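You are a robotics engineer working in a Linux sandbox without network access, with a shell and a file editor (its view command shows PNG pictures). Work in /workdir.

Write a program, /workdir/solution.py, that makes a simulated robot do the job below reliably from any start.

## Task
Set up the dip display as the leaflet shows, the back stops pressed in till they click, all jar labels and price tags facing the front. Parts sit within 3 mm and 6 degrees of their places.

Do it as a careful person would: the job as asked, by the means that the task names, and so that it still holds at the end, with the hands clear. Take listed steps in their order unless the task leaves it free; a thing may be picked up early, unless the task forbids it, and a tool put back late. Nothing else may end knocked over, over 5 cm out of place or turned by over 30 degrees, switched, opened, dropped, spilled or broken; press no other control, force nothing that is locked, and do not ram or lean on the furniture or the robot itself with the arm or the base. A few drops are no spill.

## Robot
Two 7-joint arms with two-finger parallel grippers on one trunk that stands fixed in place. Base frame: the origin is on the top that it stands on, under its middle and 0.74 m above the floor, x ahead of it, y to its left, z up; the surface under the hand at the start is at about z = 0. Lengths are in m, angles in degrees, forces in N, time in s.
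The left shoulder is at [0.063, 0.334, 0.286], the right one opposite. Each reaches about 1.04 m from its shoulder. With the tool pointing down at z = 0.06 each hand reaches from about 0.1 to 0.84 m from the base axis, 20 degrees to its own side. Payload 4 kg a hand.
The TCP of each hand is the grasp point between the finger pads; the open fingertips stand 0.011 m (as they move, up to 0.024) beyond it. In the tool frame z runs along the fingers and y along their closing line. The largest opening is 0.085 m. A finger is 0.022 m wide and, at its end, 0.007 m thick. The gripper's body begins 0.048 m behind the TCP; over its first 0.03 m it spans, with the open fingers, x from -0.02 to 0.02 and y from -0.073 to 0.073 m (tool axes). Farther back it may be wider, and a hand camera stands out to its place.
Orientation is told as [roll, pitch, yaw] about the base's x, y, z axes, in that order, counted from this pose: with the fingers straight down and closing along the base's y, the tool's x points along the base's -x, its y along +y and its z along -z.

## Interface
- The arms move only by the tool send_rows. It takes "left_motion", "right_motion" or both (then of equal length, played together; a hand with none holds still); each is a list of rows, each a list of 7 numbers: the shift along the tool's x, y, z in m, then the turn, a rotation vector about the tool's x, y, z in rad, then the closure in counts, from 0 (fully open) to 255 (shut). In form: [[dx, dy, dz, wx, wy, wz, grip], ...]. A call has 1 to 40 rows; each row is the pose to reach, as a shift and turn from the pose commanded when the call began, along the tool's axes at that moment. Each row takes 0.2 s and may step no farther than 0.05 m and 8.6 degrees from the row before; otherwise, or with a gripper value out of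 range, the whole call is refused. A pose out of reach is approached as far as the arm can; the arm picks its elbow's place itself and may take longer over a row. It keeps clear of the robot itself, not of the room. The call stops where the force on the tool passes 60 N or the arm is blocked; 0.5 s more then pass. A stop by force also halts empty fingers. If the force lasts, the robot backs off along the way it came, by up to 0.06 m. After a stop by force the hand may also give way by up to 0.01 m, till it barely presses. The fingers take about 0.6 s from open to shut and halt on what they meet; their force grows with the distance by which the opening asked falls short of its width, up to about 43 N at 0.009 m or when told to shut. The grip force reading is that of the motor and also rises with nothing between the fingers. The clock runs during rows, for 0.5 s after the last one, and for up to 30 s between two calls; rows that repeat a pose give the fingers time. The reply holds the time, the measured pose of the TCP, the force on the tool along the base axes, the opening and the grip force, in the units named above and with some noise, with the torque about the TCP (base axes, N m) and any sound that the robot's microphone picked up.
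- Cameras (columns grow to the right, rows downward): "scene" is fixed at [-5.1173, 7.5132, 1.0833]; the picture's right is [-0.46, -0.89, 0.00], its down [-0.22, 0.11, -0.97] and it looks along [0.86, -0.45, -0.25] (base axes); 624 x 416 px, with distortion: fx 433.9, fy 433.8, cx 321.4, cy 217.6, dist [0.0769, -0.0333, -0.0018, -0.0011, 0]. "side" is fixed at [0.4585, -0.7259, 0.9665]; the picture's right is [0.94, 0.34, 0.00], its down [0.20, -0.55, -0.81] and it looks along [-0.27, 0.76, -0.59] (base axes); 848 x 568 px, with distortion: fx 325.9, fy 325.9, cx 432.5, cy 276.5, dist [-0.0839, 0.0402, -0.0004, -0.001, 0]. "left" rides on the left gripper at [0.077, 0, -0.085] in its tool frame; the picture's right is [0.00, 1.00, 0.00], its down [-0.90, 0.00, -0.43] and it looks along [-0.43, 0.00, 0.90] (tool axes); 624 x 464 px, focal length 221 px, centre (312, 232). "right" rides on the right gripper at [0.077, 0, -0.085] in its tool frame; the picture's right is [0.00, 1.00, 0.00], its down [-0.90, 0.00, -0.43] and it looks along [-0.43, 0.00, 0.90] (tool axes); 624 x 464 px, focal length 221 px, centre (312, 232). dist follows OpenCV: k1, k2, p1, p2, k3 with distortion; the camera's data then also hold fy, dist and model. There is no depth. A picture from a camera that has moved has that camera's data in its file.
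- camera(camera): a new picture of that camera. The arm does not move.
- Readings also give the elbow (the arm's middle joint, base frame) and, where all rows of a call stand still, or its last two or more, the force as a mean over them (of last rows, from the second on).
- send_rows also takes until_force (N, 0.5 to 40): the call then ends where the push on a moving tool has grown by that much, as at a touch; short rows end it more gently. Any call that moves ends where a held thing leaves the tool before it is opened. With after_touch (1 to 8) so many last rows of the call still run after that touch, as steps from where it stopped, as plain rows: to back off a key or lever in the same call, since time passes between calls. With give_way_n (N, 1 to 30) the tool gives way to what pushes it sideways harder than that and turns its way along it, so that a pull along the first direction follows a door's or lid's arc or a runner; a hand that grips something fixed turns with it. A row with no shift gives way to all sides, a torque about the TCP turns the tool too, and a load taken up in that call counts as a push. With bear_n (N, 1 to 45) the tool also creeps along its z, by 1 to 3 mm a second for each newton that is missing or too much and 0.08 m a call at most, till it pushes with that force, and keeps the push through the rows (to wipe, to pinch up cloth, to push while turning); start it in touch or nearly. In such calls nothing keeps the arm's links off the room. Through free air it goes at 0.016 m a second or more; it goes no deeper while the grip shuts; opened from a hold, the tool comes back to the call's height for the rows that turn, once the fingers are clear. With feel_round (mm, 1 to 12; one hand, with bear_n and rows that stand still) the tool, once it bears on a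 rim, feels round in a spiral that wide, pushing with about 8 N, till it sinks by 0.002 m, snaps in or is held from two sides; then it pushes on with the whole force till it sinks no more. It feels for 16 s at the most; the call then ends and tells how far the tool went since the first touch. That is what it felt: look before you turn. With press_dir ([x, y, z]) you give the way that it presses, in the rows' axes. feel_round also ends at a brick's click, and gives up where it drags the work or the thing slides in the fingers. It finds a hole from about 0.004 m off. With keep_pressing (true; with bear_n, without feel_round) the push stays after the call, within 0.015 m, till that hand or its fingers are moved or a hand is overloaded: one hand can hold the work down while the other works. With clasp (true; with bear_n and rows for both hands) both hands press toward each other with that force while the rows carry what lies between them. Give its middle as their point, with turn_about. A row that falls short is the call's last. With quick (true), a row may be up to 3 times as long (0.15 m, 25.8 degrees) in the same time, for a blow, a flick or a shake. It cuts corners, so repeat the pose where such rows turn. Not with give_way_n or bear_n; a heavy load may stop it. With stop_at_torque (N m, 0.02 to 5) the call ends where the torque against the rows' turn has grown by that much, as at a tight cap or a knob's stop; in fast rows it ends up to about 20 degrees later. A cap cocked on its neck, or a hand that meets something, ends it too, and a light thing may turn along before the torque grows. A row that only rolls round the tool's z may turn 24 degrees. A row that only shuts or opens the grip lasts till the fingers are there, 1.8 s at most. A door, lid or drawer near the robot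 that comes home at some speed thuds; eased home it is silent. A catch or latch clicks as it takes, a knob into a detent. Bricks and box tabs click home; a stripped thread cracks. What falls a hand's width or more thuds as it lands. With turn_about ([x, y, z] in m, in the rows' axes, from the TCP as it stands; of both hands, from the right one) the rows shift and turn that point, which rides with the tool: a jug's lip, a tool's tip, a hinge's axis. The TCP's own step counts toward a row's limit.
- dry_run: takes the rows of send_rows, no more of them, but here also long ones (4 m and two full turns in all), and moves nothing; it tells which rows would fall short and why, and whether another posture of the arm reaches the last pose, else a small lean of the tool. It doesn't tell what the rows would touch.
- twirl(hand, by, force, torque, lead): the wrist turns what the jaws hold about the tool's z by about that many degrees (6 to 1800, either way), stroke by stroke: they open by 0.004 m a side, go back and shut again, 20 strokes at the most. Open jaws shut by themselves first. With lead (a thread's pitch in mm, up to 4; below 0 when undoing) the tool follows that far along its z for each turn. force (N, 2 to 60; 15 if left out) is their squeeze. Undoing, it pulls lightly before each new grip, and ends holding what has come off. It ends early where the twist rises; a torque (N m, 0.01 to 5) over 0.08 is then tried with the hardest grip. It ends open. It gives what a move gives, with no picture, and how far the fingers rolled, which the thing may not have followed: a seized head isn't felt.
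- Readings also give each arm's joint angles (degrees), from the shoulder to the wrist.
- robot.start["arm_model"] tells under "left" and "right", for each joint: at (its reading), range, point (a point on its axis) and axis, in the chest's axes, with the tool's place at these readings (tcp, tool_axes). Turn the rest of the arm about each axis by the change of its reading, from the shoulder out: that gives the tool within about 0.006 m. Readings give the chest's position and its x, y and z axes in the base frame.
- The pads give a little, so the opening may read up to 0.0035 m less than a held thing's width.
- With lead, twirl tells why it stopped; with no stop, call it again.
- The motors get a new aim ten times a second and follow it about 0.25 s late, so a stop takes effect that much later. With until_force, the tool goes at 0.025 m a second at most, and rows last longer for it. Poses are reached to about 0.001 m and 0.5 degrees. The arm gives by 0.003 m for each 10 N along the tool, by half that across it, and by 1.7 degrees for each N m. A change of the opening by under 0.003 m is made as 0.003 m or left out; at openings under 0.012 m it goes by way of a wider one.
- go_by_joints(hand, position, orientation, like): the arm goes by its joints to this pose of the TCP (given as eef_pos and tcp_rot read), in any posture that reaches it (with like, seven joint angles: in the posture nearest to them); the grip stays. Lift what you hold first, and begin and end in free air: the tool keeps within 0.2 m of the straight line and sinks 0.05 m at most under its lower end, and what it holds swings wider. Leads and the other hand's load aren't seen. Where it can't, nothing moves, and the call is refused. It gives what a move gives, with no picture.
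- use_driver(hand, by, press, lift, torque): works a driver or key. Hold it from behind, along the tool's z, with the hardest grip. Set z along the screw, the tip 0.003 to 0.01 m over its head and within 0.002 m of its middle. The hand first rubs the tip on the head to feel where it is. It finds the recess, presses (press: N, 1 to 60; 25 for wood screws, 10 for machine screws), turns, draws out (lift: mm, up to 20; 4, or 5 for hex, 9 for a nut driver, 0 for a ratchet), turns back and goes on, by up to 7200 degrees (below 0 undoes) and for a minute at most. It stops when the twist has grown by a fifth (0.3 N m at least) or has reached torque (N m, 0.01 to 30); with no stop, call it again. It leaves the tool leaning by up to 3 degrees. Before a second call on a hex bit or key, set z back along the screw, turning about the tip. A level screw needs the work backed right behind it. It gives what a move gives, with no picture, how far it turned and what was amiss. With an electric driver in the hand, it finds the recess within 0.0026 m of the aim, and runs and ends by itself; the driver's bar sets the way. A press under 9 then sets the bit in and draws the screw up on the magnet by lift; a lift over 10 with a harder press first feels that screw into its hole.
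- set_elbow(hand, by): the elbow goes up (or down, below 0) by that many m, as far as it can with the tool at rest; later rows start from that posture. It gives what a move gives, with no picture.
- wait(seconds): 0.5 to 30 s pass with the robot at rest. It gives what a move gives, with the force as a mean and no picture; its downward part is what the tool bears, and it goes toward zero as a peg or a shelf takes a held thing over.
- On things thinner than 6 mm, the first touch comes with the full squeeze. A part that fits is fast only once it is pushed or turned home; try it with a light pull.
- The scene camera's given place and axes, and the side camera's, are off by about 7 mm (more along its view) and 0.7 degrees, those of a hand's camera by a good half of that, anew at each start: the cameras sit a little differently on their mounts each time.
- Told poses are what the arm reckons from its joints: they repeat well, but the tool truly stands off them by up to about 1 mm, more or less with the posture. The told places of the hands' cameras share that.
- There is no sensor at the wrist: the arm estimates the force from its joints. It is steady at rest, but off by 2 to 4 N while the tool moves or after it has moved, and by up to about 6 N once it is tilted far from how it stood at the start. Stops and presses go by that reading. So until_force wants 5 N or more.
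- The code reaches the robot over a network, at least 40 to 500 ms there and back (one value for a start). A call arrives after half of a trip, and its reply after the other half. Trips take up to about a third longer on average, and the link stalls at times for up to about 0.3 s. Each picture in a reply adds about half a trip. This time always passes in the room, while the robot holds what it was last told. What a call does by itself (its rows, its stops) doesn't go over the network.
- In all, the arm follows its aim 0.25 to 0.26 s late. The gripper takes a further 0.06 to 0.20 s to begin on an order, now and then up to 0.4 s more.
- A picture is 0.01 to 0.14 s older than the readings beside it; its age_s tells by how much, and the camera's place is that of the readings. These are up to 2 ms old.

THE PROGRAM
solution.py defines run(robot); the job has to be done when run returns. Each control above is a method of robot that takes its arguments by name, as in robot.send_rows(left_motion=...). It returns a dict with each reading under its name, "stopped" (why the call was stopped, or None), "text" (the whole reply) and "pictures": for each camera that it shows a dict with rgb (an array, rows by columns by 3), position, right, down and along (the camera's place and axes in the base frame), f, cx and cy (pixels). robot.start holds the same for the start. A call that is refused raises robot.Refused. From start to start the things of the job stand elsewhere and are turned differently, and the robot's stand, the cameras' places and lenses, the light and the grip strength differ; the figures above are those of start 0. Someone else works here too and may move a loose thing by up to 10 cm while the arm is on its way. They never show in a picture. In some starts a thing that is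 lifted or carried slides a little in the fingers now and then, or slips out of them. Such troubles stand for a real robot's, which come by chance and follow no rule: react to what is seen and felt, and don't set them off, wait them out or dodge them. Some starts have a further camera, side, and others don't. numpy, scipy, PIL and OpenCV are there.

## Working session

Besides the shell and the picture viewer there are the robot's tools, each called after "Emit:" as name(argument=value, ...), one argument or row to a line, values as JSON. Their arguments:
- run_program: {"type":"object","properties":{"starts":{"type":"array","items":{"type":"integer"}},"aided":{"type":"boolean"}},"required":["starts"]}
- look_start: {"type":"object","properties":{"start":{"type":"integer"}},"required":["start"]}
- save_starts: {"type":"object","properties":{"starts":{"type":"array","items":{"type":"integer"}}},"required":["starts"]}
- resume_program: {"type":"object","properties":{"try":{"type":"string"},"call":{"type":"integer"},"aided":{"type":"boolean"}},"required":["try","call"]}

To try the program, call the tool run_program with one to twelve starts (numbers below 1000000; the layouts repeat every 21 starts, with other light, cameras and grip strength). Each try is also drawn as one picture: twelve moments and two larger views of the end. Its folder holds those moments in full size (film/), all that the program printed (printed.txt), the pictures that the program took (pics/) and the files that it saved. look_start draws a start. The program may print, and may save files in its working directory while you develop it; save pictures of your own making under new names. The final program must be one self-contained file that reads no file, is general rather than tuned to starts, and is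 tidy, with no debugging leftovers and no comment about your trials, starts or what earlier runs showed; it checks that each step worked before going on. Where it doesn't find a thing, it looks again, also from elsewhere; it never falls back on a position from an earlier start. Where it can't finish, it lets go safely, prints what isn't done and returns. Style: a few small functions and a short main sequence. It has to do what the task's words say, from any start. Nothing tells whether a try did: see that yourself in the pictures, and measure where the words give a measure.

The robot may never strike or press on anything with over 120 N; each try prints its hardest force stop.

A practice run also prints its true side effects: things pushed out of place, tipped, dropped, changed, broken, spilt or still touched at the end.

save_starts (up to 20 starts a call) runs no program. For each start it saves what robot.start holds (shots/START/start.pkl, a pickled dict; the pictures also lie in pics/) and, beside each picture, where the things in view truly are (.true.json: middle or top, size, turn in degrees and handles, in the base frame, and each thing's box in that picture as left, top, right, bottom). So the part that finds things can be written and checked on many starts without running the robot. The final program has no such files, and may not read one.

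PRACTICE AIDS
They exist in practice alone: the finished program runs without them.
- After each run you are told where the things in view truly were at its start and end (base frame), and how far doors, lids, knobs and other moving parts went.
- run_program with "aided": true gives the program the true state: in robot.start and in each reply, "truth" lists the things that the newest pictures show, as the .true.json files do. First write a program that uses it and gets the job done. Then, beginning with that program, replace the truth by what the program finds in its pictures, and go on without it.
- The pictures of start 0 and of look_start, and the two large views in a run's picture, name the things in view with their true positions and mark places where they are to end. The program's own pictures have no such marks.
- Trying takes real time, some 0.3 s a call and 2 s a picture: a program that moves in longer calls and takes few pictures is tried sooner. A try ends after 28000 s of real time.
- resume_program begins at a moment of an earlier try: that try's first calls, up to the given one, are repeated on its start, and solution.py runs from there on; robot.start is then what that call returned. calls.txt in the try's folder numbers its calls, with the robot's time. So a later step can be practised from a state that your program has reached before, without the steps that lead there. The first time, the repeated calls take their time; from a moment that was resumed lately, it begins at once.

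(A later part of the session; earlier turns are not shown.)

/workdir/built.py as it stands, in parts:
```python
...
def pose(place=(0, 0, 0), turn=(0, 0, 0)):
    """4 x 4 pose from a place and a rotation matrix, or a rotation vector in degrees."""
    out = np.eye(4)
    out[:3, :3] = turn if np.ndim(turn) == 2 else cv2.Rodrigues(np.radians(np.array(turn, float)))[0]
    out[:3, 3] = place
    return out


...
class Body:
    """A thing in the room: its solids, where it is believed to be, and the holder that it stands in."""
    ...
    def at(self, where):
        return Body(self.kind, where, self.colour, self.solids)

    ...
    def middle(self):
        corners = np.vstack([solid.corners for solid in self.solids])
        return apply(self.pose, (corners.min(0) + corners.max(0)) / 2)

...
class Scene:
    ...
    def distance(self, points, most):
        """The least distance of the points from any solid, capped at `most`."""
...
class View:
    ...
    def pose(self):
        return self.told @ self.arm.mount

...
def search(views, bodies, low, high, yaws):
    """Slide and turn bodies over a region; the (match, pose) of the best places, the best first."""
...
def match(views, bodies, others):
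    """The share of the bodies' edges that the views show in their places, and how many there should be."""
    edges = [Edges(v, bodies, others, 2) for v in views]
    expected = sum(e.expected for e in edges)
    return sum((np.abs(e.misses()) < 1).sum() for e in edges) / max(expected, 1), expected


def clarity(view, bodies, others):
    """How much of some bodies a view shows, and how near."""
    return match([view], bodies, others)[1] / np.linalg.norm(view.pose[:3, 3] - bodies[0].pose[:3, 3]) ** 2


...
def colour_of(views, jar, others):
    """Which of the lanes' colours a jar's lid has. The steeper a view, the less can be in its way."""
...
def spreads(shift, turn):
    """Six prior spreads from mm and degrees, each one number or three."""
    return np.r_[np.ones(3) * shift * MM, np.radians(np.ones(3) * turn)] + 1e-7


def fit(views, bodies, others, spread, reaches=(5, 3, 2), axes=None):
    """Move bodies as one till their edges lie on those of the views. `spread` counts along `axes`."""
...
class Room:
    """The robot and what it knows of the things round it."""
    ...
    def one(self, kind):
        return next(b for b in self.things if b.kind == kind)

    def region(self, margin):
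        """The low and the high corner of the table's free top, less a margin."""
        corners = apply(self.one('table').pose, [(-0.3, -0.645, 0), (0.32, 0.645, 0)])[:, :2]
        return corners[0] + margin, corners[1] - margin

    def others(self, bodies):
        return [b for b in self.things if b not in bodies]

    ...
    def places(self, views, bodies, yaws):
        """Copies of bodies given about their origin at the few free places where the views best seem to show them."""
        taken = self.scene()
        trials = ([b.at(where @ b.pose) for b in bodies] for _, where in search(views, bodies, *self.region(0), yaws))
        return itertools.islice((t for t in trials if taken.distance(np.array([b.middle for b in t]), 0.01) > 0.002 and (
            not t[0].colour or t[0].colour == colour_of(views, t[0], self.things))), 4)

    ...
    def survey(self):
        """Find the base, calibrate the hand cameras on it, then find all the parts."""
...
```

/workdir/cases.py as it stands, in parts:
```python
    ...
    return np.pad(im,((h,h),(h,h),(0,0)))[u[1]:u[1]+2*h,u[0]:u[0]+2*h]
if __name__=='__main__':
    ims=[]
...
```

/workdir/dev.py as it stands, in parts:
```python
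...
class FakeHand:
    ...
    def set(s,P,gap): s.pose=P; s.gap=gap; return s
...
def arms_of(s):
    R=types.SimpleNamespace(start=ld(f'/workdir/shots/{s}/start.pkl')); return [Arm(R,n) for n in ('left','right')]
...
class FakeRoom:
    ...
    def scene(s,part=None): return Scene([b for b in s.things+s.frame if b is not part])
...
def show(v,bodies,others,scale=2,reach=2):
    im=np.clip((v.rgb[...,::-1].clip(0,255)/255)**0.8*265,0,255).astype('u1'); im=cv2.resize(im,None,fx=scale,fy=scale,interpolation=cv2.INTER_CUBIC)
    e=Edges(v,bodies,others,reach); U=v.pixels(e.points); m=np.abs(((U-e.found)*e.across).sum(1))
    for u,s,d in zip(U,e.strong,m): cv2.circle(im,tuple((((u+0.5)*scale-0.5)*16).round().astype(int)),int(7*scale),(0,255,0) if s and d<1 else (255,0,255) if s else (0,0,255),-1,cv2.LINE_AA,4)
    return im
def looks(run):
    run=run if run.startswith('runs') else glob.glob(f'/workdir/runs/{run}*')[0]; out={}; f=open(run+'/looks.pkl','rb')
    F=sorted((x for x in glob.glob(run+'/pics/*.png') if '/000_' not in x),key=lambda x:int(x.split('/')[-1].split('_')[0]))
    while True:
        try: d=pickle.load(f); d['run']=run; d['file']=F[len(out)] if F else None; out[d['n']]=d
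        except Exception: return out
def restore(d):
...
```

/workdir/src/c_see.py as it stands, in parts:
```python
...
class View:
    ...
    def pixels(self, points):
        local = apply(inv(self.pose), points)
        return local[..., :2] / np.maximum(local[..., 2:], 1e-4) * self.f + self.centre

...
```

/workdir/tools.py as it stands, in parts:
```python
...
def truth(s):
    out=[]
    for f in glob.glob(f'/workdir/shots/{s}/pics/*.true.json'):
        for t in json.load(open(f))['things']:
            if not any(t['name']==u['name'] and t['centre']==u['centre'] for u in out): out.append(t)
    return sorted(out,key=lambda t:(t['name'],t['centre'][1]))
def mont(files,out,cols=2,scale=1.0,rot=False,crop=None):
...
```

```bash
cd /workdir; cat t56.py dev.py mk.py tail_log.py tail_inject.py lg.sh ed.py; grep -n "def colour_of" -A14 src_bak4/c_see.py
```

```text
from dev import *
L=looks('027_start84'); ns=list(L); last={L[n]['arm']:L[n] for n in ns}
W=restore(L[74])[1]; V=[]
for n in ns:
    d=dict(L[n]); d['mount']=last[d['arm']]['mount']; d['gain']=last[d['arm']]['gain']; V.append(restore(d)[0]); V[-1].n=n
class R(Room):
    def __init__(s,W): s.things=W; s.frame=[]
r=R(W); J=Body('jar',pose(),'red')
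for views in (V[:14],V):
    S=search(views,[J],*r.region(0),[0])
    for m,p in S[:5]: print(round(m,2),p[:2,3],colour_of(views,J.at(p),W),r.scene().distance(J.at(p).middle[None],0.01))
    for t in r.places(views,[J],[0]):
        c=sorted(views,key=lambda v:-clarity(v,t,W))[:3]; p=t[0].pose[:2,3].copy()
        print(p,[v.n for v in c],fit(c,t,W,spreads((8,8,0),(0,0,4)),(7,4,2,2)),t[0].pose[:2,3],[np.round(match([v],t,W),2) for v in c])
        if np.hypot(*(p-[.335,-.195]))<0.02:
            ims=[]
            for v in c:
                u=v.pixels(t[0].middle).astype(int).clip(50,v.size-50); ims.append(show(v,t,W,4)[4*u[1]-200:4*u[1]+200,4*u[0]-200:4*u[0]+200])
            mont(ims,'m1.png',3)
p=np.array([.3331,-.1968,.072])
for v in V[:14]:
    px=v.pixels(p[None,None]); print(v.n,v.shows(px)[0],v.colours(px)[0,0].round(),round(angle(v.pose[:3,3]-p,Z)),np.linalg.norm(v.pose[:3,3]-p).round(2))
import glob, pickle, types, json, sys
from tools import mont, truth, ld
SRC=''.join(open(f).read() for f in sorted(glob.glob('/workdir/src/[a-y]_*.py')))
import os
if open('/workdir/built.py').read()!=SRC:
    open(f'/workdir/b{os.getpid()}.tmp','w').write(SRC); os.replace(f'/workdir/b{os.getpid()}.tmp','/workdir/built.py')
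from built import *
TOOL_DOWN=np.diag([-1.,1,-1])
class FakeHand:
    def __init__(s,mount=None): s.mount=np.eye(4) if mount is None else mount
    def set(s,P,gap): s.pose=P; s.gap=gap; return s
    def body(s): return Body('hand',s.pose,solids=gripper(round(s.gap/MM)))
def oldview(f,hand):
    d=ld(f); return View(d['pic'],hand.set(pose(d['p'],d['R']),d['gap']))
def true_world(s):
    T=truth(s); g=lambda n:[t for t in T if n in t['name']]
    W=[Body('table',pose([*BASES[s%21],0]))]
    def P(t): return pose([*t['centre'][:2],t['foot_top_z'][0]],Z*(t['yaw']+90))
    f=g('front fence')[0]; rack=pose([*f['centre'][:2],0],Z*f['yaw'])@pose([0,-0.072,0]); W.append(Body('rack',rack))
    W+=[Body('divider',rack@pose([0,y*MM,0.008])) for y in (-72,-36,0,36)]+[Body('fence',rack@pose([0,0.072,0.006],Z*90))]
    f=g('flag')[0]; board=pose([*f['centre'][:2],0],Z*f['yaw'])@pose([-0.030,0.115,0]); W.append(Body('board',board))
    W+=[Body('stop',board@pose([0.03,y*MM,0.006])) for y in (85,10,-65)]
    W+=[Body('tag',board@pose([-0.035,y*MM,0.005]),c) for y,c in zip((85,10,-65),('red','yellow','green'))]
    W+=[Body('flag',board@pose([0.03,-0.115,0.005],Z*90))]
    W+=[Body('jar',P(t),t['name'].split()[0]) for t in g('jar')]
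    W.append(Body('base',pose([*BASES[s%21],0])))
    return W
BASES={0:(.29,.1),7:(.29,-.1),12:(.29,-.2),15:(.29,-.2)}
BASES.update({s:(.29,.2) for s in (2,3,4,6,8,9,11,17,19)}); BASES.update({s:(.24,.25) for s in (5,13,16)}); BASES.update({s:(.24,-.25) for s in (1,10,14,18)})
def overlay(v,bodies,scale=2,gamma=0.6):
    sc=Scene(bodies+[v.hand_body]); im=np.clip((v.rgb[...,::-1].clip(0,255)/255)**gamma*270,0,255).astype('u1'); im=cv2.resize(im,None,fx=scale,fy=scale,interpolation=cv2.INTER_CUBIC)
    eye=v.pose[:3,3]
    for i,(s,b) in enumerate(zip(sc.solids,sc.owners)):
        if b.kind=='table': continue
        P=apply(b.pose,s.points); front=(sc.planes[i][:,:3]@eye+sc.planes[i][:,3]>0)[s.faces]
        n=sc.planes[i][:,:3][s.faces]; sharp=(n[:,0]*n[:,1]).sum(1)<0.9
        P=P[front.any(1)&(sharp|~front.all(1))]
        if not len(P): continue
        d,_,_=sc.cast(eye,unit(P-eye),np.full(len(P),i)); P=P[d>np.linalg.norm(P-eye,axis=1)-0.001]
        for u in v.pixels(P):
            if v.inside(u,0): cv2.circle(im,tuple((((u+0.5)*scale-0.5)*16).round().astype(int)),14,(255,0,255) if b.kind!='hand' else (0,255,0),-1,cv2.LINE_AA,4)
    return im
LANES=dict(red=68,yellow=0,green=-68)
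def goals(W):
    g=lambda k,c=None:[b for b in W if b.kind==k and (c is None or b.colour==c)]
    B=g('base')[0].pose; at=lambda x,y,z:B@pose(np.array([x,y,z])*MM)
    out=[(b,at(0,y,8)) for b,y in zip(g('divider'),(-102,-34,34,102))]
    out+=[(b,at(47,y,10)) for b,y in zip(g('stop'),(68,0,-68))]+[(g('fence')[0],at(-87,0,6))]
    for k,x in enumerate((1.5,-55.5)): out+=[(g('jar',c)[k],at(x,y,20)) for c,y in LANES.items()]
    out+=[(g('tag',c)[0],at(-114,y,4)) for c,y in LANES.items()]+[(g('flag')[0],at(80,0,5))]
    return out
def arms_of(s):
    R=types.SimpleNamespace(start=ld(f'/workdir/shots/{s}/start.pkl')); return [Arm(R,n) for n in ('left','right')]
def fixed(W,arms):
    B=[b for b in W if b.kind=='base'][0]
    return [Body('backdrop',B.pose),Body('trunk',pose())]+[Body('column',pose(a.shoulder)) for a in arms]
class FakeRoom:
    def __init__(s,k):
        s.things=true_world(k); s.arms=arms_of(k); f=fixed(s.things,s.arms); s.things.append(f[0]); s.frame=f[1:]; s.banned=set()
        s.homes={'stop':[b.pose for b in s.things if b.kind=='stop']}; s.G=[(b.kind,b.colour,g) for b,g in goals(s.things)]
    def goals(s): return s.G
    def scene(s,part=None): return Scene([b for b in s.things+s.frame if b is not part])
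def rack_parts(): return [Body('rack',pose())]+[Body('divider',pose([0,y*MM,0.008])) for y in (-72,-36,0,36)]+[Body('fence',pose([0,0.072,0.006],Z*90))]
def board_parts(): return [Body('board',pose())]+[Body('stop',pose([0.03,y*MM,0.006])) for y in (85,10,-65)]+[Body('tag',pose([-0.035,y*MM,0.005]),c) for y,c in zip((85,10,-65),('red','yellow','green'))]+[Body('flag',pose([0.03,-0.115,0.005],Z*90))]
def load_survey(f):
    k,V=ld(f); arms=arms_of(k); A={a.name:a for a in arms}; fr=[Body('trunk',pose())]+[Body('column',pose(a.shoulder)) for a in arms]; out=[]
    for d in V:
        v=View(d['pic'],A[d['arm']],fr+[Body('hand',d['pose'],solids=gripper(round(d['gap']/MM)))]); v.tag=d['tag']; out.append(v)
    return k,arms,out
def err(a,b):
    t=twist(inv(a)@b); return np.r_[t[:3]*1000,np.degrees(t[3:])].round(1)
def show(v,bodies,others,scale=2,reach=2):
    im=np.clip((v.rgb[...,::-1].clip(0,255)/255)**0.8*265,0,255).astype('u1'); im=cv2.resize(im,None,fx=scale,fy=scale,interpolation=cv2.INTER_CUBIC)
    e=Edges(v,bodies,others,reach); U=v.pixels(e.points); m=np.abs(((U-e.found)*e.across).sum(1))
    for u,s,d in zip(U,e.strong,m): cv2.circle(im,tuple((((u+0.5)*scale-0.5)*16).round().astype(int)),int(7*scale),(0,255,0) if s and d<1 else (255,0,255) if s else (0,0,255),-1,cv2.LINE_AA,4)
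    return im
def looks(run):
    run=run if run.startswith('runs') else glob.glob(f'/workdir/runs/{run}*')[0]; out={}; f=open(run+'/looks.pkl','rb')
    F=sorted((x for x in glob.glob(run+'/pics/*.png') if '/000_' not in x),key=lambda x:int(x.split('/')[-1].split('_')[0]))
    while True:
        try: d=pickle.load(f); d['run']=run; d['file']=F[len(out)] if F else None; out[d['n']]=d
        except Exception: return out
def restore(d):
    "-> view, things, held"
    rgb=cv2.imread(d['file'])[...,::-1]; T=d['told']
    pic=dict(rgb=rgb,position=T[:3,3],right=T[:3,0],down=T[:3,1],along=T[:3,2],f=d['f'],cx=d['centre'][0]+.5,cy=d['centre'][1]+.5)
    gaps=iter((d['gap'],d['other_gap']))
    B=[Body(k,p,solids=gripper(round(next(gaps)/MM)) if k=='hand' else None) for k,p in d['blockers']]
    v=View(pic,types.SimpleNamespace(mount=d['mount'],gain=d['gain'],pose=d['pose'],name=d['arm']),B)
    W=[Body(k,p,c) for k,c,p,_,_ in d['things']]; W[0].pose=W[1].pose
    for b,(_,_,_,h,s) in zip(W,d['things']): b.holder=None if h is None else W[h]; b.seat=None if s is None or isinstance(s,bool) else SEATS['base'][s]
    return v,W,(None if d['held'] is None else W[d['held']])
def wire(v,bodies,W,scale=3,gamma=0.55,box=None):
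    sc=Scene(W+v.blockers); im=np.clip((v.rgb[...,::-1].clip(0,255)/255)**gamma*270,0,255).astype('u1'); im=cv2.resize(im,None,fx=scale,fy=scale,interpolation=cv2.INTER_CUBIC)
    eye=v.pose[:3,3]
    for i,(s,b) in enumerate(zip(sc.solids,sc.owners)):
        if b not in bodies: continue
        P=apply(b.pose,s.points); front=(sc.planes[i][:,:3]@eye+sc.planes[i][:,3]>0)[s.faces]
        n=sc.planes[i][:,:3][s.faces]; sharp=(n[:,0]*n[:,1]).sum(1)<0.9
        P=P[front.any(1)&(sharp|~front.all(1))]
        if not len(P): continue
        d,_,_=sc.cast(eye,unit(P-eye),np.full(len(P),i)); P=P[d>np.linalg.norm(P-eye,axis=1)-0.001]
        for u in v.pixels(P):
            if v.inside(u,0): cv2.circle(im,tuple((((u+0.5)*scale-0.5)*16).round().astype(int)),18,(255,0,255),-1,cv2.LINE_AA,4)
    return im if box is None else im[box[1]*scale:box[3]*scale,box[0]*scale:box[2]*scale]
def survey_views(run):
    "views of the survey with freshly calibrated mounts, the world after the survey, true jars"
    L=looks(run); ns=list(L)
    sv=[n for n in ns if L[n]['who'] in ('sweep','peek') and any(k=='unknown' for k,*_ in L[n]['things'])]
    after=[n for n in ns if n>sv[-1]]; _,W,_=restore(L[after[0]]); V=[]
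    A={a:types.SimpleNamespace(mount=np.eye(4),gain=[L[n]['gain'] for n in ns if L[n]['arm']==a][-1],name=a) for a in ('left','right')}
    for n in sv:
        v,w,_=restore(L[n]); v.arm=A[L[n]['arm']]; v.n=n; v.who=L[n]['who']; V.append(v)
        if v.who=='peek' and not hasattr(A['left'],'base'): A['left'].base=[b for b in w if b.kind=='base'][0]
    base=A['left'].base
    m=calibrate(list(A.values()),V[:16],base,[Body('table',base.pose),Body('trunk',pose())]); print(np.round(m,2),*[err(np.eye(4),A[a].mount) for a in A],err(np.eye(4),base.pose))
    T={tuple(t['centre']):t for n in sv for t in L[n]['truth']}
    return V,W,list(T.values())
# usage: mk.py tail.py  -> solution.py = sources + tail
import sys,glob
src=''.join(open(f).read() for f in sorted(glob.glob('/workdir/src/[a-y]_*.py')))
open('/workdir/solution.py','w').write(src+''.join('\n\n'+open(f).read() for f in sys.argv[1:]))
import sys, time, pickle, traceback, re
_run=run
class _Spy:
    def __init__(s,r): s.r=r; s.start=r.start; s.Refused=r.Refused; s.n=0; s.t=0; s.truth=[]; s.note=''
    def __getattr__(s,name):
        f=getattr(s.r,name)
        def call(**k):
            try: r=f(**k)
            except s.r.Refused as e: print('      !! refused',name,e); raise
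            s.n+=1; s.t=r.get('t',s.t); s.last=r
            if 'truth' in r: s.truth=r['truth']
            _T.write(f'--- {s.n} {name} {[(a,len(b) if isinstance(b,list) else b) for a,b in k.items()]}\n{r["text"]}\n')
            h='left' if 'left_motion' in k or k.get('hand')=='left' else 'right'
            snd=[l for l in r['text'].split('\n') if re.search('sound|heard|click|thud',l,re.I)]
            if name=='dry_run':
                if 'fall short' in r['text']: print(f'      #{s.n} dry',r['text'][:130].replace('\n',' | '))
            elif name!='camera' and (r.get('stopped') or snd or 'until_force' in k or 'feel_round' in k or name!='send_rows' or abs(r[h+'_ft_force'][2])>9):
                print(f'      #{s.n} t={s.t:.0f}',name,h,k.get('until_force',k.get('by','feel' if 'feel_round' in k else '')),np.round(np.array(r[h+'_eef_pos'])*1000,1),'F',r[h+'_ft_force'],'gap',r[h+'_finger_gap'],re.sub('the force on the tool changed.*','touch',r.get('stopped') or '').replace('; the commanded pose is now the measured one','')[:150],snd or '')
            return r
        return call
def _fmt(v):
    if isinstance(v,Move): return ' '.join(map(_fmt,v))
    if isinstance(v,Arm): return v.name
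    if isinstance(v,Grasp): return 'grasp(w%d %s lean%.0f)'%(v.width*1000,np.round(v.pose[:3,3]*1000),angle(v.pose[:3,2],-Z))
    if isinstance(v,Body): return '%s@%s/%.0f%s'%(v,np.round(v.pose[:3,3]*1000,1),yaw_of(v.pose),'' if v.pose[2,2]>0.999 else ' up%s'%v.pose[2,:3].round(2))
    if isinstance(v,np.ndarray) and v.shape==(3,): return str(np.round(v*1000,1))
    if isinstance(v,np.ndarray) and v.shape==(4,4): return '%s/%.1f'%(np.round(v[:3,3]*1000,1),yaw_of(v))
    if isinstance(v,(list,tuple)): return '['+' '.join(map(_fmt,v[:1] if v and isinstance(v[0],(Body,View)) else v[:5]))+']'
    if isinstance(v,(float,np.floating)): return '%.3g'%v
    if isinstance(v,(Room,View)) or callable(v): return ''
    return str(v)
_depth=[0]
def _trace(owner,name,enter=True):
    f=owner[name] if isinstance(owner,dict) else getattr(owner,name)
    def g(*a,**k):
        pre=' '*_depth[0]; c=time.process_time(); txt=' '.join(filter(None,map(_fmt,a)))
        if enter: print(f'{pre}> {name} #{_S.n} t={_S.t:.0f}',txt)
        _depth[0]+=1
        try: r=f(*a,**k)
        except Trouble as e: print(f'{pre}!! {name}: {type(e).__name__} {e}'); raise
        finally: _depth[0]-=1
        if r is not None or not enter: print(f'{pre}= {name}',txt if not enter else '','->',_fmt(r),'(%.1fs)'%(time.process_time()-c))
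        return r
    if isinstance(owner,dict): owner[name]=g
    else: setattr(owner,name,g)
_NAMES=dict(divider='divider',stop='stop',fence='fence',jar='jar',tag='price tag',flag='flag')
def _versus(b):
    c=(lambda S:apply(b.pose,(S.low.min(0)+S.high.max(0))/2))(Scene([b.at(pose())]))
    T=[t for t in _S.truth if _NAMES.get(b.kind,'?') in t['name'] and (b.colour or '') in t['name']]
    if not T: return None
    t=min(T,key=lambda t:np.linalg.norm(t['centre']-c)); off=90; m=180 if b.kind in TWO_FACED else 360
    return np.round((t['centre']-c)*1000,1),round((t['yaw']+off-yaw_of(b.pose)+m/2)%m-m/2,1),t['tilt']
_look=Room.look
def _look2(room,arm):
    v=_look(room,arm); v.n=_S.n; who=sys._getframe(1).f_code.co_name
    pickle.dump(dict(n=_S.n,who=who,arm=arm.name,pose=arm.pose,gap=arm.gap,mount=arm.mount,gain=arm.gain,told=v.told,f=v.f,centre=v.centre,truth=_S.truth,
        held=room.things.index(arm.held) if arm.held else None,blockers=[(b.kind,b.pose) for b in v.blockers],other_gap=room.other(arm).gap,
        things=[(b.kind,b.colour,b.pose,room.things.index(b.holder) if b.holder else None,SEATS['base'].index(b.seat) if b.seat else None) for b in room.things]),_L); _L.flush()
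    out=[]
    if _S.truth:
        for b in room.things:
            d=_versus(b) if b.kind in _NAMES else None
            if d and (b is arm.held or b is _S.part or 3<np.linalg.norm(d[0])<50 and b.kind=='jar'): out.append(f'{b}{"*" if b is arm.held else ""} true-est {d[0]} yaw {d[1]} tilt {d[2]}')
    print(' '*_depth[0]+f'look #{_S.n} {arm.name} ({who})','; '.join(out))
    return v
Room.look=_look2
def run(robot):
    global _S,_T,_L
    out=sys.stdout; sys.stdout=open('log.txt','w',buffering=1); _T=open('texts.txt','w',buffering=1); _L=open('looks.pkl','wb'); _S=_Spy(robot); _S.part=None
    np.set_printoptions(suppress=True,linewidth=200)
    G=globals()
    def remember(name,i):
        f=G[name]
        def g(*a,**k): _S.part=a[i]; return f(*a,**k)
        G[name]=g
    remember('pick',2); remember('face',1)
    for n in _ENTER:
        if n in G: _trace(G,n)
        elif hasattr(Room,n): _trace(Room,n)
        elif hasattr(Arm,n): _trace(Arm,n)
    for n in _EXIT:
        if n in G: _trace(G,n,False)
        elif hasattr(Room,n): _trace(Room,n,False)
    try: _run(_S)
    except Exception: traceback.print_exc(file=sys.stdout); print('CRASH',file=out)
    print('END t=%.0f cpu=%.0f calls=%d'%(_S.t,time.process_time(),_S.n))
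    sys.stdout.flush(); print(''.join(l for l in open('log.txt') if l.startswith(("Stopped","END","Mishap")) and "purpose" not in l).replace('Mishap: ','')[:700],file=out); sys.stdout=out
_ENTER='fill pick put swing survey press refind set_aside check'.split()
_EXIT='discover resting calibrate next_move align face inspect check_label insert'.split()
_rng=np.random.default_rng(); _doomed={}
_follow0=Arm.follow
def _follow1(arm,path):
    if arm.held and _doomed.get(arm.held.kind,0) and len(path)>1 and sys._getframe(1).f_code.co_name=='travel' and arm.held.upright:
        _doomed[arm.held.kind]-=1; _follow0(arm,path[:_rng.integers(1,len(path)+1)]); part=arm.held; arm.held=None
        print('INJECT drop',_fmt(part)); arm.fingers(arm.width+0.008); raise Lost(part,'was dropped on purpose')
    _follow0(arm,path)
Arm.follow=_follow1
_find0=Room.find
def _find1(room,thing):
    _find0(room,thing); print('   FOUND',_fmt(room.things[-1]),_versus(room.things[-1]))
Room.find=_find1
_fmt0=_fmt
def _fmt(v):
    if isinstance(v,Move): return ('' if not v.before else _fmt(v.before)+' THEN ')+' '.join(map(_fmt0,(v.cost,v.arm,v.grasp,v.seat)))
    return _fmt0(v)
def _run(robot):
    room=Room(robot); room.survey(); r=_rng.integers
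    for seat in (STEPS[0][r(4)],STEPS[1][r(3)],STEPS[2][0],*_rng.choice(STEPS[3],2,replace=False),STEPS[5][r(3)],STEPS[6][0]):
        _doomed[seat.kind]=1
        try: complete(room,[[seat]]); print('END OK',seat,_versus([b for b in room.things if b.seat is seat][0]))
        except Trouble as e:
            print('END FAIL',seat,e); room.searching=False
            for a in room.arms:
                if a.held: room.things=room.others([set_aside(room,a)])
#!/bin/bash
# lg.sh run from-regex [lines]: compact log
awk "/$2/{f=1} f" runs/$1*/log.txt | grep -v "^ *= align\|= inspect\|set_elbow" | sed 's/  */ /g; s/send_rows //; s/stopped in row [0-9]* ([a-z]* hand): //' | cut -c1-${4:-190} | head -${3:-40}
def sub(f,*pairs):
    s=open(f).read()
    for a,b in zip(pairs[::2],pairs[1::2]):
        assert a in s,(f,a); s=s.replace(a,b)
    open(f,'w').write(s)
def cut(f,a,b,new):
    s=open(f).read(); i=s.index(a); j=s.index(b,i+1) if b else len(s); open(f,'w').write(s[:i]+new+s[j:])
184:def colour_of(views, body, others):
185-    """Which of the lanes' colours the top of a jar or a tag has."""
186-    top, scene, hue = apply(body.pose, Z * (body.solids[0].corners[:, 2].max() - 0.002)), Scene(others), np.zeros(3)
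187-    for view in views:
188-        sight, pixel = top - view.pose[:3, 3], view.pixels(top[None, None])
189-        if view.shows(pixel) and scene.cast(view.pose[:3, 3], unit(sight)[None])[0] > np.linalg.norm(sight):
190-            hue += np.log(view.colours(pixel)[0, 0].clip(1)) / (sight @ sight)
191-    return max(LANES, key=lambda c: unit(np.log(TINTS[c]) - np.log(TINTS[c]).mean()) @ hue)
192-
193-
194-def solve(misses, so_far, spread):
195-    """The change that makes the misses least, outliers aside, while the whole change keeps to its prior spread."""
196-    def residuals(x):
197-        miss = misses(x * spread)
198-        return np.r_[np.sign(miss) * np.sqrt(np.log1p(miss ** 2)), so_far / spread + x]
```

```bash
cd /workdir; for s in 87 100 112; do echo == $s; cut -c1-200 runs/028_start$s/log.txt | head -70 | grep -v "^ *#"; done
```

```text
== 87
> survey #0 t=0 
 look #10 left (sweep) 
 look #13 left (sweep) 
 look #16 left (sweep) 
 look #23 right (sweep) 
 look #27 right (sweep) 
 look #31 right (sweep) 
 = discover [] [base@[0. 0. 0.]/0] range(-48, 49, 6) -> base@[286.9 203.9   0. ]/0 (1.6s)
 look #34 right (peek) 
 look #38 right (peek) 
 look #43 right (peek) 
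 look #47 right (peek) 
 look #56 left (peek) 
 look #60 left (peek) 
 look #63 left (peek) 
 look #67 left (peek) 
 = calibrate [left right] [] base@[286.9 203.9   0. ]/0 [table@[286.9 203.9   0. ]/0] -> 0.865 (1.7s)
 = discover [] [rack@[0. 0. 0.]/0] range(-48, 49, 6) -> rack@[187.3 487.2   0. ]/-1 (2.3s)
 = discover [] [board@[0. 0. 0.]/0] range(-48, 49, 6) -> board@[ 186.3 -134.6    0. ]/7 (3.4s)
 = discover [] [red jar@[0. 0. 0.]/0] [0] -> red jar@[334.2 -92.   -0. ]/6 (1.4s)
 = discover [] [yellow jar@[0. 0. 0.]/0] [0] -> yellow jar@[ 339.2 -230.4   -0. ]/-0 (0.8s)
 = discover [] [green jar@[0. 0. 0.]/0] [0] -> green jar@[326.9  -8.3  -0. ]/-1 (1.1s)
 = discover [] [red jar@[0. 0. 0.]/0] [0] -> red jar@[ 491.9 -191.6   -0. ]/-1 (1.5s)
 = discover [] [yellow jar@[0. 0. 0.]/0] [0] -> yellow jar@[418.3  -8.4  -0. ]/4 (1.4s)
  look #70 left (sweep) red jar true-est [ 0.8 -3.   0. ] yaw -46.0 tilt 0
  look #73 left (sweep) red jar true-est [ 0.8 -3.   0. ] yaw -46.0 tilt 0
  look #76 left (sweep) red jar true-est [ 0.8 -3.   0. ] yaw -46.0 tilt 0
  look #79 left (sweep) red jar true-est [ 0.8 -3.   0. ] yaw -46.0 tilt 0
  look #86 right (sweep) red jar true-est [ 0.8 -3.   0. ] yaw -46.0 tilt 0
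  look #89 right (sweep) red jar true-est [ 0.8 -3.   0. ] yaw -46.0 tilt 0
  look #92 right (sweep) red jar true-est [ 0.8 -3.   0. ] yaw -46.0 tilt 0
  look #95 right (sweep) red jar true-est [ 0.8 -3.   0. ] yaw -46.0 tilt 0
  look #103 left (sweep) red jar true-est [ 0.8 -3.   0. ] yaw -46.0 tilt 0
  look #106 left (sweep) red jar true-est [ 0.8 -3.   0. ] yaw -46.0 tilt 0
  look #110 left (sweep) red jar true-est [ 0.8 -3.   0. ] yaw -46.0 tilt 0
  look #113 left (sweep) red jar true-est [ 0.8 -3.   0. ] yaw -46.0 tilt 0
  look #119 right (sweep) red jar true-est [ 0.8 -3.   0. ] yaw -46.0 tilt 0
  look #122 right (sweep) red jar true-est [ 0.8 -3.   0. ] yaw -46.0 tilt 0
  look #125 right (sweep) red jar true-est [ 0.8 -3.   0. ] yaw -46.0 tilt 0
  look #129 right (sweep) red jar true-est [ 0.8 -3.   0. ] yaw -46.0 tilt 0
 !! discover: Trouble cannot find the green jar
!! survey: Trouble cannot find the green jar
Traceback (most recent call last):
  File "solution.py", line 1819, in run
    try: _run(_S)
         ~~~~^^^^
  File "solution.py", line 1844, in _run
    room=Room(robot); room.survey(); r=_rng.integers
                      ~~~~~~~~~~~^^
  File "solution.py", line 1774, in g
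    try: r=f(*a,**k)
           ~^^^^^^^^
  File "solution.py", line 1338, in survey
    self.discover(views, [Body('jar', pose(), colour)], [0])
    ~~~~~~~~~~~~~^^^^^^^^^^^^^^^^^^^^^^^^^^^^^^^^^^^^^^^^^^^
  File "solution.py", line 1774, in g
    try: r=f(*a,**k)
           ~^^^^^^^^
  File "solution.py", line 1316, in discover
    raise Trouble(f'cannot find the {bodies[0]}')
<run_path>.Trouble: cannot find the green jar
END t=206 cpu=22 calls=129
== 100
> survey #0 t=0 
 look #9 left (sweep) 
 look #12 left (sweep) 
 look #16 left (sweep) 
 look #23 right (sweep) 
 look #26 right (sweep) 
 look #29 right (sweep) 
 = discover [] [base@[0. 0. 0.]/0] range(-48, 49, 6) -> base@[234.6 251.1   0. ]/-0 (1.6s)
 look #33 right (peek) 
 look #37 right (peek) 
 look #41 right (peek) 
 look #45 right (peek) 
 look #54 left (peek) 
 look #58 left (peek) 
 look #61 left (peek) 
 look #65 left (peek) 
 = calibrate [left right] [] base@[234.6 251.1   0. ]/-0 [table@[234.6 251.1   0. ]/-0] -> 0.856 (1.9s)
 = discover [] [rack@[0. 0. 0.]/0] range(-48, 49, 6) -> rack@[241.8 503.    0. ]/4 (2.3s)
 = discover [] [board@[0. 0. 0.]/0] range(-48, 49, 6) -> board@[133.3 -23.6   0. ]/-8 (3.4s)
 = discover [] [red jar@[0. 0. 0.]/0] [0] -> red jar@[284.3 -45.6  -0. ]/-1 (0.8s)
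 = discover [] [yellow jar@[0. 0. 0.]/0] [0] -> yellow jar@[ 304.5 -158.9   -0. ]/-2 (1.4s)
 = discover [] [green jar@[0. 0. 0.]/0] [0] -> green jar@[262.4  49.1  -0. ]/-2 (0.8s)
 = discover [] [red jar@[0. 0. 0.]/0] [0] -> red jar@[ 389.8 -146.5   -0. ]/1 (0.8s)
  look #68 left (sweep) 
  look #71 left (sweep) 
  look #74 left (sweep) 
  look #77 left (sweep) 
  look #83 right (sweep) 
  look #86 right (sweep) 
  look #89 right (sweep) 
  look #92 right (sweep) 
  look #99 left (sweep) 
  look #103 left (sweep) 
  look #106 left (sweep) 
  look #109 left (sweep) 
  look #115 right (sweep) 
  look #118 right (sweep) 
  look #121 right (sweep) 
  look #125 right (sweep) 
 !! discover: Trouble cannot find the yellow jar
!! survey: Trouble cannot find the yellow jar
Traceback (most recent call last):
  File "solution.py", line 1819, in run
    try: _run(_S)
         ~~~~^^^^
  File "solution.py", line 1844, in _run
    room=Room(robot); room.survey(); r=_rng.integers
                      ~~~~~~~~~~~^^
  File "solution.py", line 1774, in g
    try: r=f(*a,**k)
           ~^^^^^^^^
  File "solution.py", line 1338, in survey
    self.discover(views, [Body('jar', pose(), colour)], [0])
    ~~~~~~~~~~~~~^^^^^^^^^^^^^^^^^^^^^^^^^^^^^^^^^^^^^^^^^^^
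  File "solution.py", line 1774, in g
    try: r=f(*a,**k)
           ~^^^^^^^^
  File "solution.py", line 1316, in discover
    raise Trouble(f'cannot find the {bodies[0]}')
<run_path>.Trouble: cannot find the yellow jar
END t=209 cpu=22 calls=125
== 112
> survey #0 t=0 
 look #11 left (sweep) 
 look #14 left (sweep) 
 look #17 left (sweep) 
 look #23 right (sweep) 
 look #26 right (sweep) 
 look #29 right (sweep) 
 = discover [] [base@[0. 0. 0.]/0] range(-48, 49, 6) -> base@[295.7 -97.   -0. ]/0 (1.6s)
 look #32 right (peek) 
 look #36 right (peek) 
 look #41 right (peek) 
 look #45 right (peek) 
 look #55 left (peek) 
 look #59 left (peek) 
 look #62 left (peek) 
 look #66 left (peek) 
 = calibrate [left right] [] base@[295.7 -97.   -0. ]/0 [table@[295.7 -97.   -0. ]/0] -> 0.813 (1.7s)
 = discover [] [rack@[0. 0. 0.]/0] range(-48, 49, 6) -> rack@[185.6 160.2   0. ]/1 (3.7s)
 = discover [] [board@[0. 0. 0.]/0] range(-48, 49, 6) -> board@[ 215.6 -434.3    0. ]/-4 (3.3s)
 = discover [] [red jar@[0. 0. 0.]/0] [0] -> red jar@[ 337.5 -396.     0. ]/3 (1.3s)
 = discover [] [yellow jar@[0. 0. 0.]/0] [0] -> yellow jar@[ 347.6 -492.9    0. ]/0 (1.4s)
 = discover [] [green jar@[0. 0. 0.]/0] [0] -> green jar@[ 419.2 -392.1   -0. ]/1 (1.2s)
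 = discover [] [red jar@[0. 0. 0.]/0] [0] -> red jar@[ 503.2 -438.9   -0. ]/0 (1.4s)
  look #71 left (sweep) green jar true-est [ 0.8 -2.9  0. ] yaw -41.0 tilt 0
  look #74 left (sweep) green jar true-est [ 0.8 -2.9  0. ] yaw -41.0 tilt 0
  look #77 left (sweep) green jar true-est [ 0.8 -2.9  0. ] yaw -41.0 tilt 0
  look #80 left (sweep) green jar true-est [ 0.8 -2.9  0. ] yaw -41.0 tilt 0
  look #87 right (sweep) green jar true-est [ 0.8 -2.9  0. ] yaw -41.0 tilt 0
  look #90 right (sweep) green jar true-est [ 0.8 -2.9  0. ] yaw -41.0 tilt 0
  look #93 right (sweep) green jar true-est [ 0.8 -2.9  0. ] yaw -41.0 tilt 0
  look #96 right (sweep) green jar true-est [ 0.8 -2.9  0. ] yaw -41.0 tilt 0
  look #103 left (sweep) green jar true-est [ 0.8 -2.9  0. ] yaw -41.0 tilt 0
  look #106 left (sweep) green jar true-est [ 0.8 -2.9  0. ] yaw -41.0 tilt 0
  look #110 left (sweep) green jar true-est [ 0.8 -2.9  0. ] yaw -41.0 tilt 0
  look #113 left (sweep) green jar true-est [ 0.8 -2.9  0. ] yaw -41.0 tilt 0
  look #119 right (sweep) green jar true-est [ 0.8 -2.9  0. ] yaw -41.0 tilt 0
  look #122 right (sweep) green jar true-est [ 0.8 -2.9  0. ] yaw -41.0 tilt 0
  look #125 right (sweep) green jar true-est [ 0.8 -2.9  0. ] yaw -41.0 tilt 0
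  look #128 right (sweep) green jar true-est [ 0.8 -2.9  0. ] yaw -41.0 tilt 0
 !! discover: Trouble cannot find the yellow jar
!! survey: Trouble cannot find the yellow jar
Traceback (most recent call last):
  File "solution.py", line 1819, in run
    try: _run(_S)
         ~~~~^^^^
  File "solution.py", line 1844, in _run
    room=Room(robot); room.survey(); r=_rng.integers
                      ~~~~~~~~~~~^^
  File "solution.py", line 1774, in g
    try: r=f(*a,**k)
           ~^^^^^^^^
  File "solution.py", line 1338, in survey
    self.discover(views, [Body('jar', pose(), colour)], [0])
    ~~~~~~~~~~~~~^^^^^^^^^^^^^^^^^^^^^^^^^^^^^^^^^^^^^^^^^^^
  File "solution.py", line 1774, in g
    try: r=f(*a,**k)
           ~^^^^^^^^
  File "solution.py", line 1316, in discover
    raise Trouble(f'cannot find the {bodies[0]}')
<run_path>.Trouble: cannot find the yellow jar
END t=209 cpu=25 calls=128
```

```bash
cd /workdir; cat > t61.py <<'EOF'
# offline replay of the whole survey from logged pictures
from dev import *
class Replay(Room):
    def __init__(s,run):
        L=looks(run); s.L=list(L.values()); s.k=0
        s.arms=arms_of(0)
        s.frame=[Body('trunk',pose())]+[Body('column',pose(a.shoulder)) for a in s.arms]
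        s.things=[Body('table',pose(X*0.24)),Body('backdrop',pose(X*0.24))]; s.banned,s.searching=set(),True; s.extra=0
        s.truth={}
        for d in s.L[:14]:
            for t in d['truth']: s.truth[(t['name'],round(t['centre'][0],2),round(t['centre'][1],2))]=t
    def go(s,*a): pass
    def next(s):
        d=s.L[s.k]; s.k+=1; v=restore(d)[0]; v.arm=[a for a in s.arms if a.name==d['arm']][0]; v.n=d['n']; return v
    def peek(s,*a): return s.next()
    def sweep(s,r,b):
        if s.k>=14:
            s.extra+=1
            if s.k>=len(s.L) or s.L[s.k]['who']!='sweep': return []
        return [s.next() for _ in range(2*len(b))]
    def discover(s,views,*a,**k):
        s.views=views; return Room.discover(s,views,*a,**k)
def replay(run):
    r=Replay(run)
    try: r.survey(); r.msg='ok'
    except Trouble as e: r.msg=str(e)
    return r
if __name__=='__main__':
    import time
    for run in sys.argv[1:]:
        c=time.process_time(); r=replay(run); out=[]
        for b in r.things:
            if b.kind=='jar':
                T=[t for t in r.truth.values() if 'jar' in t['name'] and b.colour in t['name']]
                out.append(round(min((np.hypot(*(np.array(t['centre'])-b.middle)[:2]) for t in T),default=9)*1000,1))
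        print(run,r.msg,'extra',r.extra,*out,'%.0fs'%(time.process_time()-c),flush=True)
EOF
cat > t62.py <<'EOF'
from t61 import *
np.set_printoptions(suppress=True,precision=3,linewidth=200)
run=sys.argv[1]; r=replay(run); print(r.msg); col=r.msg.split()[3]; J=Body('jar',pose(),col)
print([(t['name'],t['centre']) for t in r.truth.values() if col in t['name'] and 'jar' in t['name']])
for views in (r.views[:14],r.views):
    for m,p in search(views,[J],*r.region(0),[0])[:8]: print(round(m,2),p[:2,3],colour_of(views,J.at(p),r.things),round(r.scene().distance(J.at(p).middle[None],0.01),3))
    for t in r.places(views,[J],[0]):
        c=sorted(views,key=lambda v:-clarity(v,t,r.things))[:3]; p=t[0].pose[:2,3].copy()
        print('  ',p,[v.n for v in c],fit(c,t,r.things,spreads((8,8,0),(0,0,4)),(7,4,2,2)),t[0].pose[:2,3],[np.round(match([v],t,r.things),2) for v in c])
EOF
export OMP_NUM_THREADS=1; (python t62.py 028_start87 > o1.txt 2>&1 &  python t62.py 028_start100 > o2.txt 2>&1; wait); cat o1.txt o2.txt; python t62.py 028_start112
```

```text
cannot find the green jar
[('green chive dip jar', [0.326, -0.008, 0.037]), ('green chive dip jar', [0.42, -0.095, 0.037])]
0.52 [0.102 0.347] red -0.013
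0.47 [ 0.326 -0.009] green -0.023
0.37 [ 0.018 -0.033] red -0.013
0.36 [ 0.09  -0.365] red -0.012
0.35 [ 0.422 -0.097] green 0.01
0.33 [0.594 0.007] red -0.037
0.33 [ 0.61  -0.445] red -0.037
0.29 [ 0.554 -0.057] red -0.019
   [ 0.422 -0.097] [67, 34, 47] (np.float64(0.4107142857142857), np.int64(224)) [ 0.421 -0.096] [array([ 0.82, 72.  ]), array([ 0.16, 76.  ]), array([ 0.28, 76.  ])]
0.48 [0.102 0.347] yellow -0.013
0.47 [ 0.326 -0.009] green -0.023
0.39 [ 0.422 -0.097] green 0.01
0.38 [ 0.03  -0.021] red -0.013
0.34 [0.018 0.023] red -0.013
0.29 [ 0.61  -0.445] red -0.037
0.25 [0.59  0.015] red -0.037
0.24 [ 0.566 -0.445] red -0.031
   [ 0.422 -0.097] [67, 34, 47] (np.float64(0.4107142857142857), np.int64(224)) [ 0.421 -0.096] [array([ 0.82, 72.  ]), array([ 0.16, 76.  ]), array([ 0.28, 76.  ])]
cannot find the yellow jar
[('yellow sesame dip jar', [0.305, -0.16, 0.037]), ('yellow sesame dip jar', [0.397, 0.1, 0.037])]
0.43 [ 0.551 -0.311] red -0.037
0.41 [ 0.555 -0.267] red -0.037
0.36 [ 0.391 -0.147] red -0.023
0.34 [ 0.283 -0.047] red -0.023
0.31 [0.127 0.317] red 0.01
0.31 [ 0.535 -0.039] red -0.037
0.3 [0.559 0.129] red -0.037
0.3 [ 0.511 -0.007] red -0.026
   [0.371 0.117] [65, 54, 33] (np.float64(0.30864197530864196), np.int64(162)) [0.376 0.118] [array([ 0.04, 54.  ]), array([ 0.48, 54.  ]), array([ 0.41, 54.  ])]
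   [0.187 0.365] [58, 33, 37] (np.float64(0.05521472392638037), np.int64(163)) [0.189 0.367] [array([ 0.07, 55.  ]), array([ 0.02, 54.  ]), array([ 0.07, 54.  ])]
   [0.479 0.673] [9, 12, 58] (np.float64(0.16666666666666666), np.int64(84)) [0.484 0.672] [array([ 0.24, 33.  ]), array([ 0., 26.]), array([ 0.24, 25.  ])]
   [0.251 0.377] [58, 37, 61] (np.float64(0.18787878787878787), np.int64(165)) [0.25  0.376] [array([ 0.22, 55.  ]), array([ 0.13, 55.  ]), array([ 0.22, 55.  ])]
0.37 [ 0.535 -0.315] red -0.037
0.34 [ 0.283 -0.047] red -0.023
0.33 [ 0.391 -0.147] red -0.023
0.32 [0.127 0.317] red 0.01
0.29 [ 0.303 -0.159] yellow -0.023
0.29 [0.395 0.101] yellow 0.01
0.28 [0.555 0.133] red -0.037
0.28 [ 0.555 -0.271] red -0.037
   [0.395 0.101] [54, 37, 41] (np.float64(0.445859872611465), np.int64(157)) [0.396 0.1  ] [array([ 0.52, 52.  ]), array([ 0.42, 52.  ]), array([ 0.4, 53. ])]
   [0.187 0.365] [58, 33, 37] (np.float64(0.05521472392638037), np.int64(163)) [0.189 0.367] [array([ 0.07, 55.  ]), array([ 0.02, 54.  ]), array([ 0.07, 54.  ])]
   [ 0.135 -0.015] [41, 54, 61] (np.float64(0.24358974358974358), np.int64(156)) [ 0.131 -0.022] [array([ 0.25, 52.  ]), array([ 0.33, 54.  ]), array([ 0.14, 50.  ])]
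   [ 0.115 -0.179] [83, 86, 29] (np.float64(0.023809523809523808), np.int64(126)) [ 0.117 -0.168] [array([ 0., 38.]), array([ 0.06, 53.  ]), array([ 0., 35.])]
cannot find the yellow jar
[('yellow sesame dip jar', [0.345, -0.492, 0.037]), ('yellow sesame dip jar', [0.445, -0.303, 0.037])]
0.4 [ 0.444 -0.301] yellow 0.01
0.36 [ 0.584 -0.681] red -0.037
0.34 [0.108 0.287] red 0.007
0.33 [ 0.348 -0.493] red -0.023
0.3 [ 0.588 -0.405] red -0.037
0.3 [ 0.608 -0.713] red -0.037
0.29 [ 0.22  -0.265] yellow 0.01
0.28 [ 0.336 -0.397] red -0.023
   [ 0.444 -0.301] [55, 45, 32] (np.float64(0.41509433962264153), np.int64(159)) [ 0.449 -0.305] [array([ 0.3, 53. ]), array([ 0.53, 53.  ]), array([ 0.42, 53.  ])]
   [ 0.22  -0.265] [62, 66, 55] (np.float64(0.12337662337662338), np.int64(154)) [ 0.216 -0.265] [array([ 0.1, 51. ]), array([ 0.04, 51.  ]), array([ 0.23, 52.  ])]
   [ 0.224 -0.293] [55, 45, 66] (np.float64(0.22580645161290322), np.int64(155)) [ 0.224 -0.285] [array([ 0.29, 52.  ]), array([ 0.12, 52.  ]), array([ 0.27, 51.  ])]
   [0.232 0.031] [62, 41, 59] (np.float64(0.1794871794871795), np.int64(156)) [0.229 0.026] [array([ 0.17, 52.  ]), array([ 0.17, 52.  ]), array([ 0.19, 52.  ])]
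0.44 [ 0.448 -0.305] yellow 0.01
0.41 [ 0.348 -0.493] red -0.023
0.41 [ 0.592 -0.673] red -0.037
0.37 [0.108 0.291] red 0.004
0.31 [ 0.584 -0.545] red -0.037
0.29 [ 0.608 -0.617] red -0.037
0.29 [ 0.592 -0.405] red -0.037
0.28 [ 0.336 -0.397] red -0.023
   [ 0.448 -0.305] [55, 45, 32] (np.float64(0.41509433962264153), np.int64(159)) [ 0.449 -0.305] [array([ 0.3, 53. ]), array([ 0.55, 53.  ]), array([ 0.4, 53. ])]
   [ 0.22  -0.261] [55, 62, 66] (np.float64(0.07692307692307693), np.int64(156)) [ 0.225 -0.262] [array([ 0.13, 52.  ]), array([ 0.08, 52.  ]), array([ 0.02, 52.  ])]
   [0.288 0.139] [62, 71, 36] (np.float64(0.1751412429378531), np.int64(177)) [0.289 0.134] [array([ 0.09, 53.  ]), array([ 0.3, 70. ]), array([ 0.09, 54.  ])]
   [ 0.528 -0.557] [125, 26, 23] (np.float64(0.06741573033707865), np.int64(89)) [ 0.54  -0.558] [array([ 0., 40.]), array([ 0., 24.]), array([ 0.24, 25.  ])]
```

```bash
cd /workdir; cat > t63.py <<'EOF'
from t61 import *
np.set_printoptions(suppress=True,precision=3,linewidth=200)
run=sys.argv[1]; r=replay(run); print(r.msg)
print([err(np.eye(4),a.mount) for a in r.arms], err(np.eye(4),r.one('base').pose))
for v in r.views[:14]:
    print(v.n,v.arm.name,np.round(match([v],[r.one('base')],[r.one('table')]),2),[tuple(np.round(match([v],[b],r.others([b])),2).tolist()) for b in r.things if b.kind=='jar'])
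J=Body('jar',pose([float(sys.argv[2]),float(sys.argv[3]),0]),sys.argv[4]); ims=[]
for v in sorted(r.views,key=lambda v:-clarity(v,[J],r.things))[:6]:
    u=v.pixels(J.middle).astype(int).clip(50,v.size-50); print(v.n,v.pixels(J.middle)); ims.append(show(v,[J],r.things,4)[4*u[1]-200:4*u[1]+200,4*u[0]-200:4*u[0]+200])
mont(ims,'m1.png',3)
EOF
export OMP_NUM_THREADS=1; python t63.py 028_start87 0.420 -0.095 green; diff <(sed -n '/^class View/,/^def grid_over/p' src_bak4/c_see.py) <(sed -n '/^class View/,/^def grid_over/p' src/c_see.py); diff <(sed -n '/^class Edges/,/^def clarity/p' src_bak4/c_see.py) <(sed -n '/^class Edges/,/^def clarity/p' src/c_see.py)
```

```text
cannot find the green jar
[array([-1. , -5.7,  5.7, -0. ,  0.3,  0.1]), array([ 3.9,  0.9,  1.7,  0.6, -0.5,  0.5])] [290.3 199.8  -0.    0.   -0.   -0. ]
10 left [  0.96 841.  ] [(0.0, 0.0), (0.0, 0.0), (0.0, 0.0), (0.0, 0.0), (0.82, 22.0)]
13 left [   0.86 1047.  ] [(0.45, 78.0), (0.95, 41.0), (0.71, 78.0), (0.0, 0.0), (0.55, 55.0)]
16 left [  0.9 962. ] [(0.28, 76.0), (0.0, 0.0), (0.88, 76.0), (0.0, 0.0), (0.36, 56.0)]
23 right [  0.89 246.  ] [(0.0, 0.0), (0.52, 23.0), (0.0, 0.0), (0.47, 78.0), (0.0, 0.0)]
27 right [   0.89 1003.  ] [(0.26, 76.0), (0.91, 54.0), (0.7, 70.0), (0.58, 78.0), (0.35, 54.0)]
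31 right [  0.96 856.  ] [(0.39, 70.0), (0.49, 59.0), (0.83, 76.0), (0.58, 74.0), (0.27, 59.0)]
34 right [  0.84 925.  ] [(0.69, 78.0), (0.15, 55.0), (0.17, 76.0), (0.0, 0.0), (0.63, 54.0)]
38 right [  0.81 837.  ] [(0.17, 30.0), (0.0, 0.0), (0.16, 76.0), (0.0, 0.0), (0.74, 54.0)]
43 right [  0.83 897.  ] [(0.0, 0.0), (0.0, 0.0), (0.0, 0.0), (0.0, 0.0), (0.0, 0.0)]
47 right [  0.84 857.  ] [(0.82, 78.0), (0.36, 53.0), (0.37, 76.0), (0.62, 26.0), (0.67, 54.0)]
56 left [  0.86 928.  ] [(0.29, 78.0), (0.95, 56.0), (0.67, 76.0), (0.0, 0.0), (0.14, 37.0)]
60 left [  0.87 845.  ] [(0.0, 0.0), (0.0, 0.0), (0.0, 0.0), (0.0, 0.0), (0.0, 0.0)]
63 left [  0.83 933.  ] [(0.0, 0.0), (0.0, 0.0), (0.74, 19.0), (0.0, 0.0), (0.0, 0.0)]
67 left [  0.85 977.  ] [(0.32, 41.0), (0.0, 0.0), (0.79, 72.0), (0.0, 0.0), (0.28, 53.0)]
67 [ 64.63 269.92]
34 [548.795 198.938]
47 [292.303 330.534]
103 [309.874  72.096]
31 [317.965  94.893]
119 [376.855 164.873]
```

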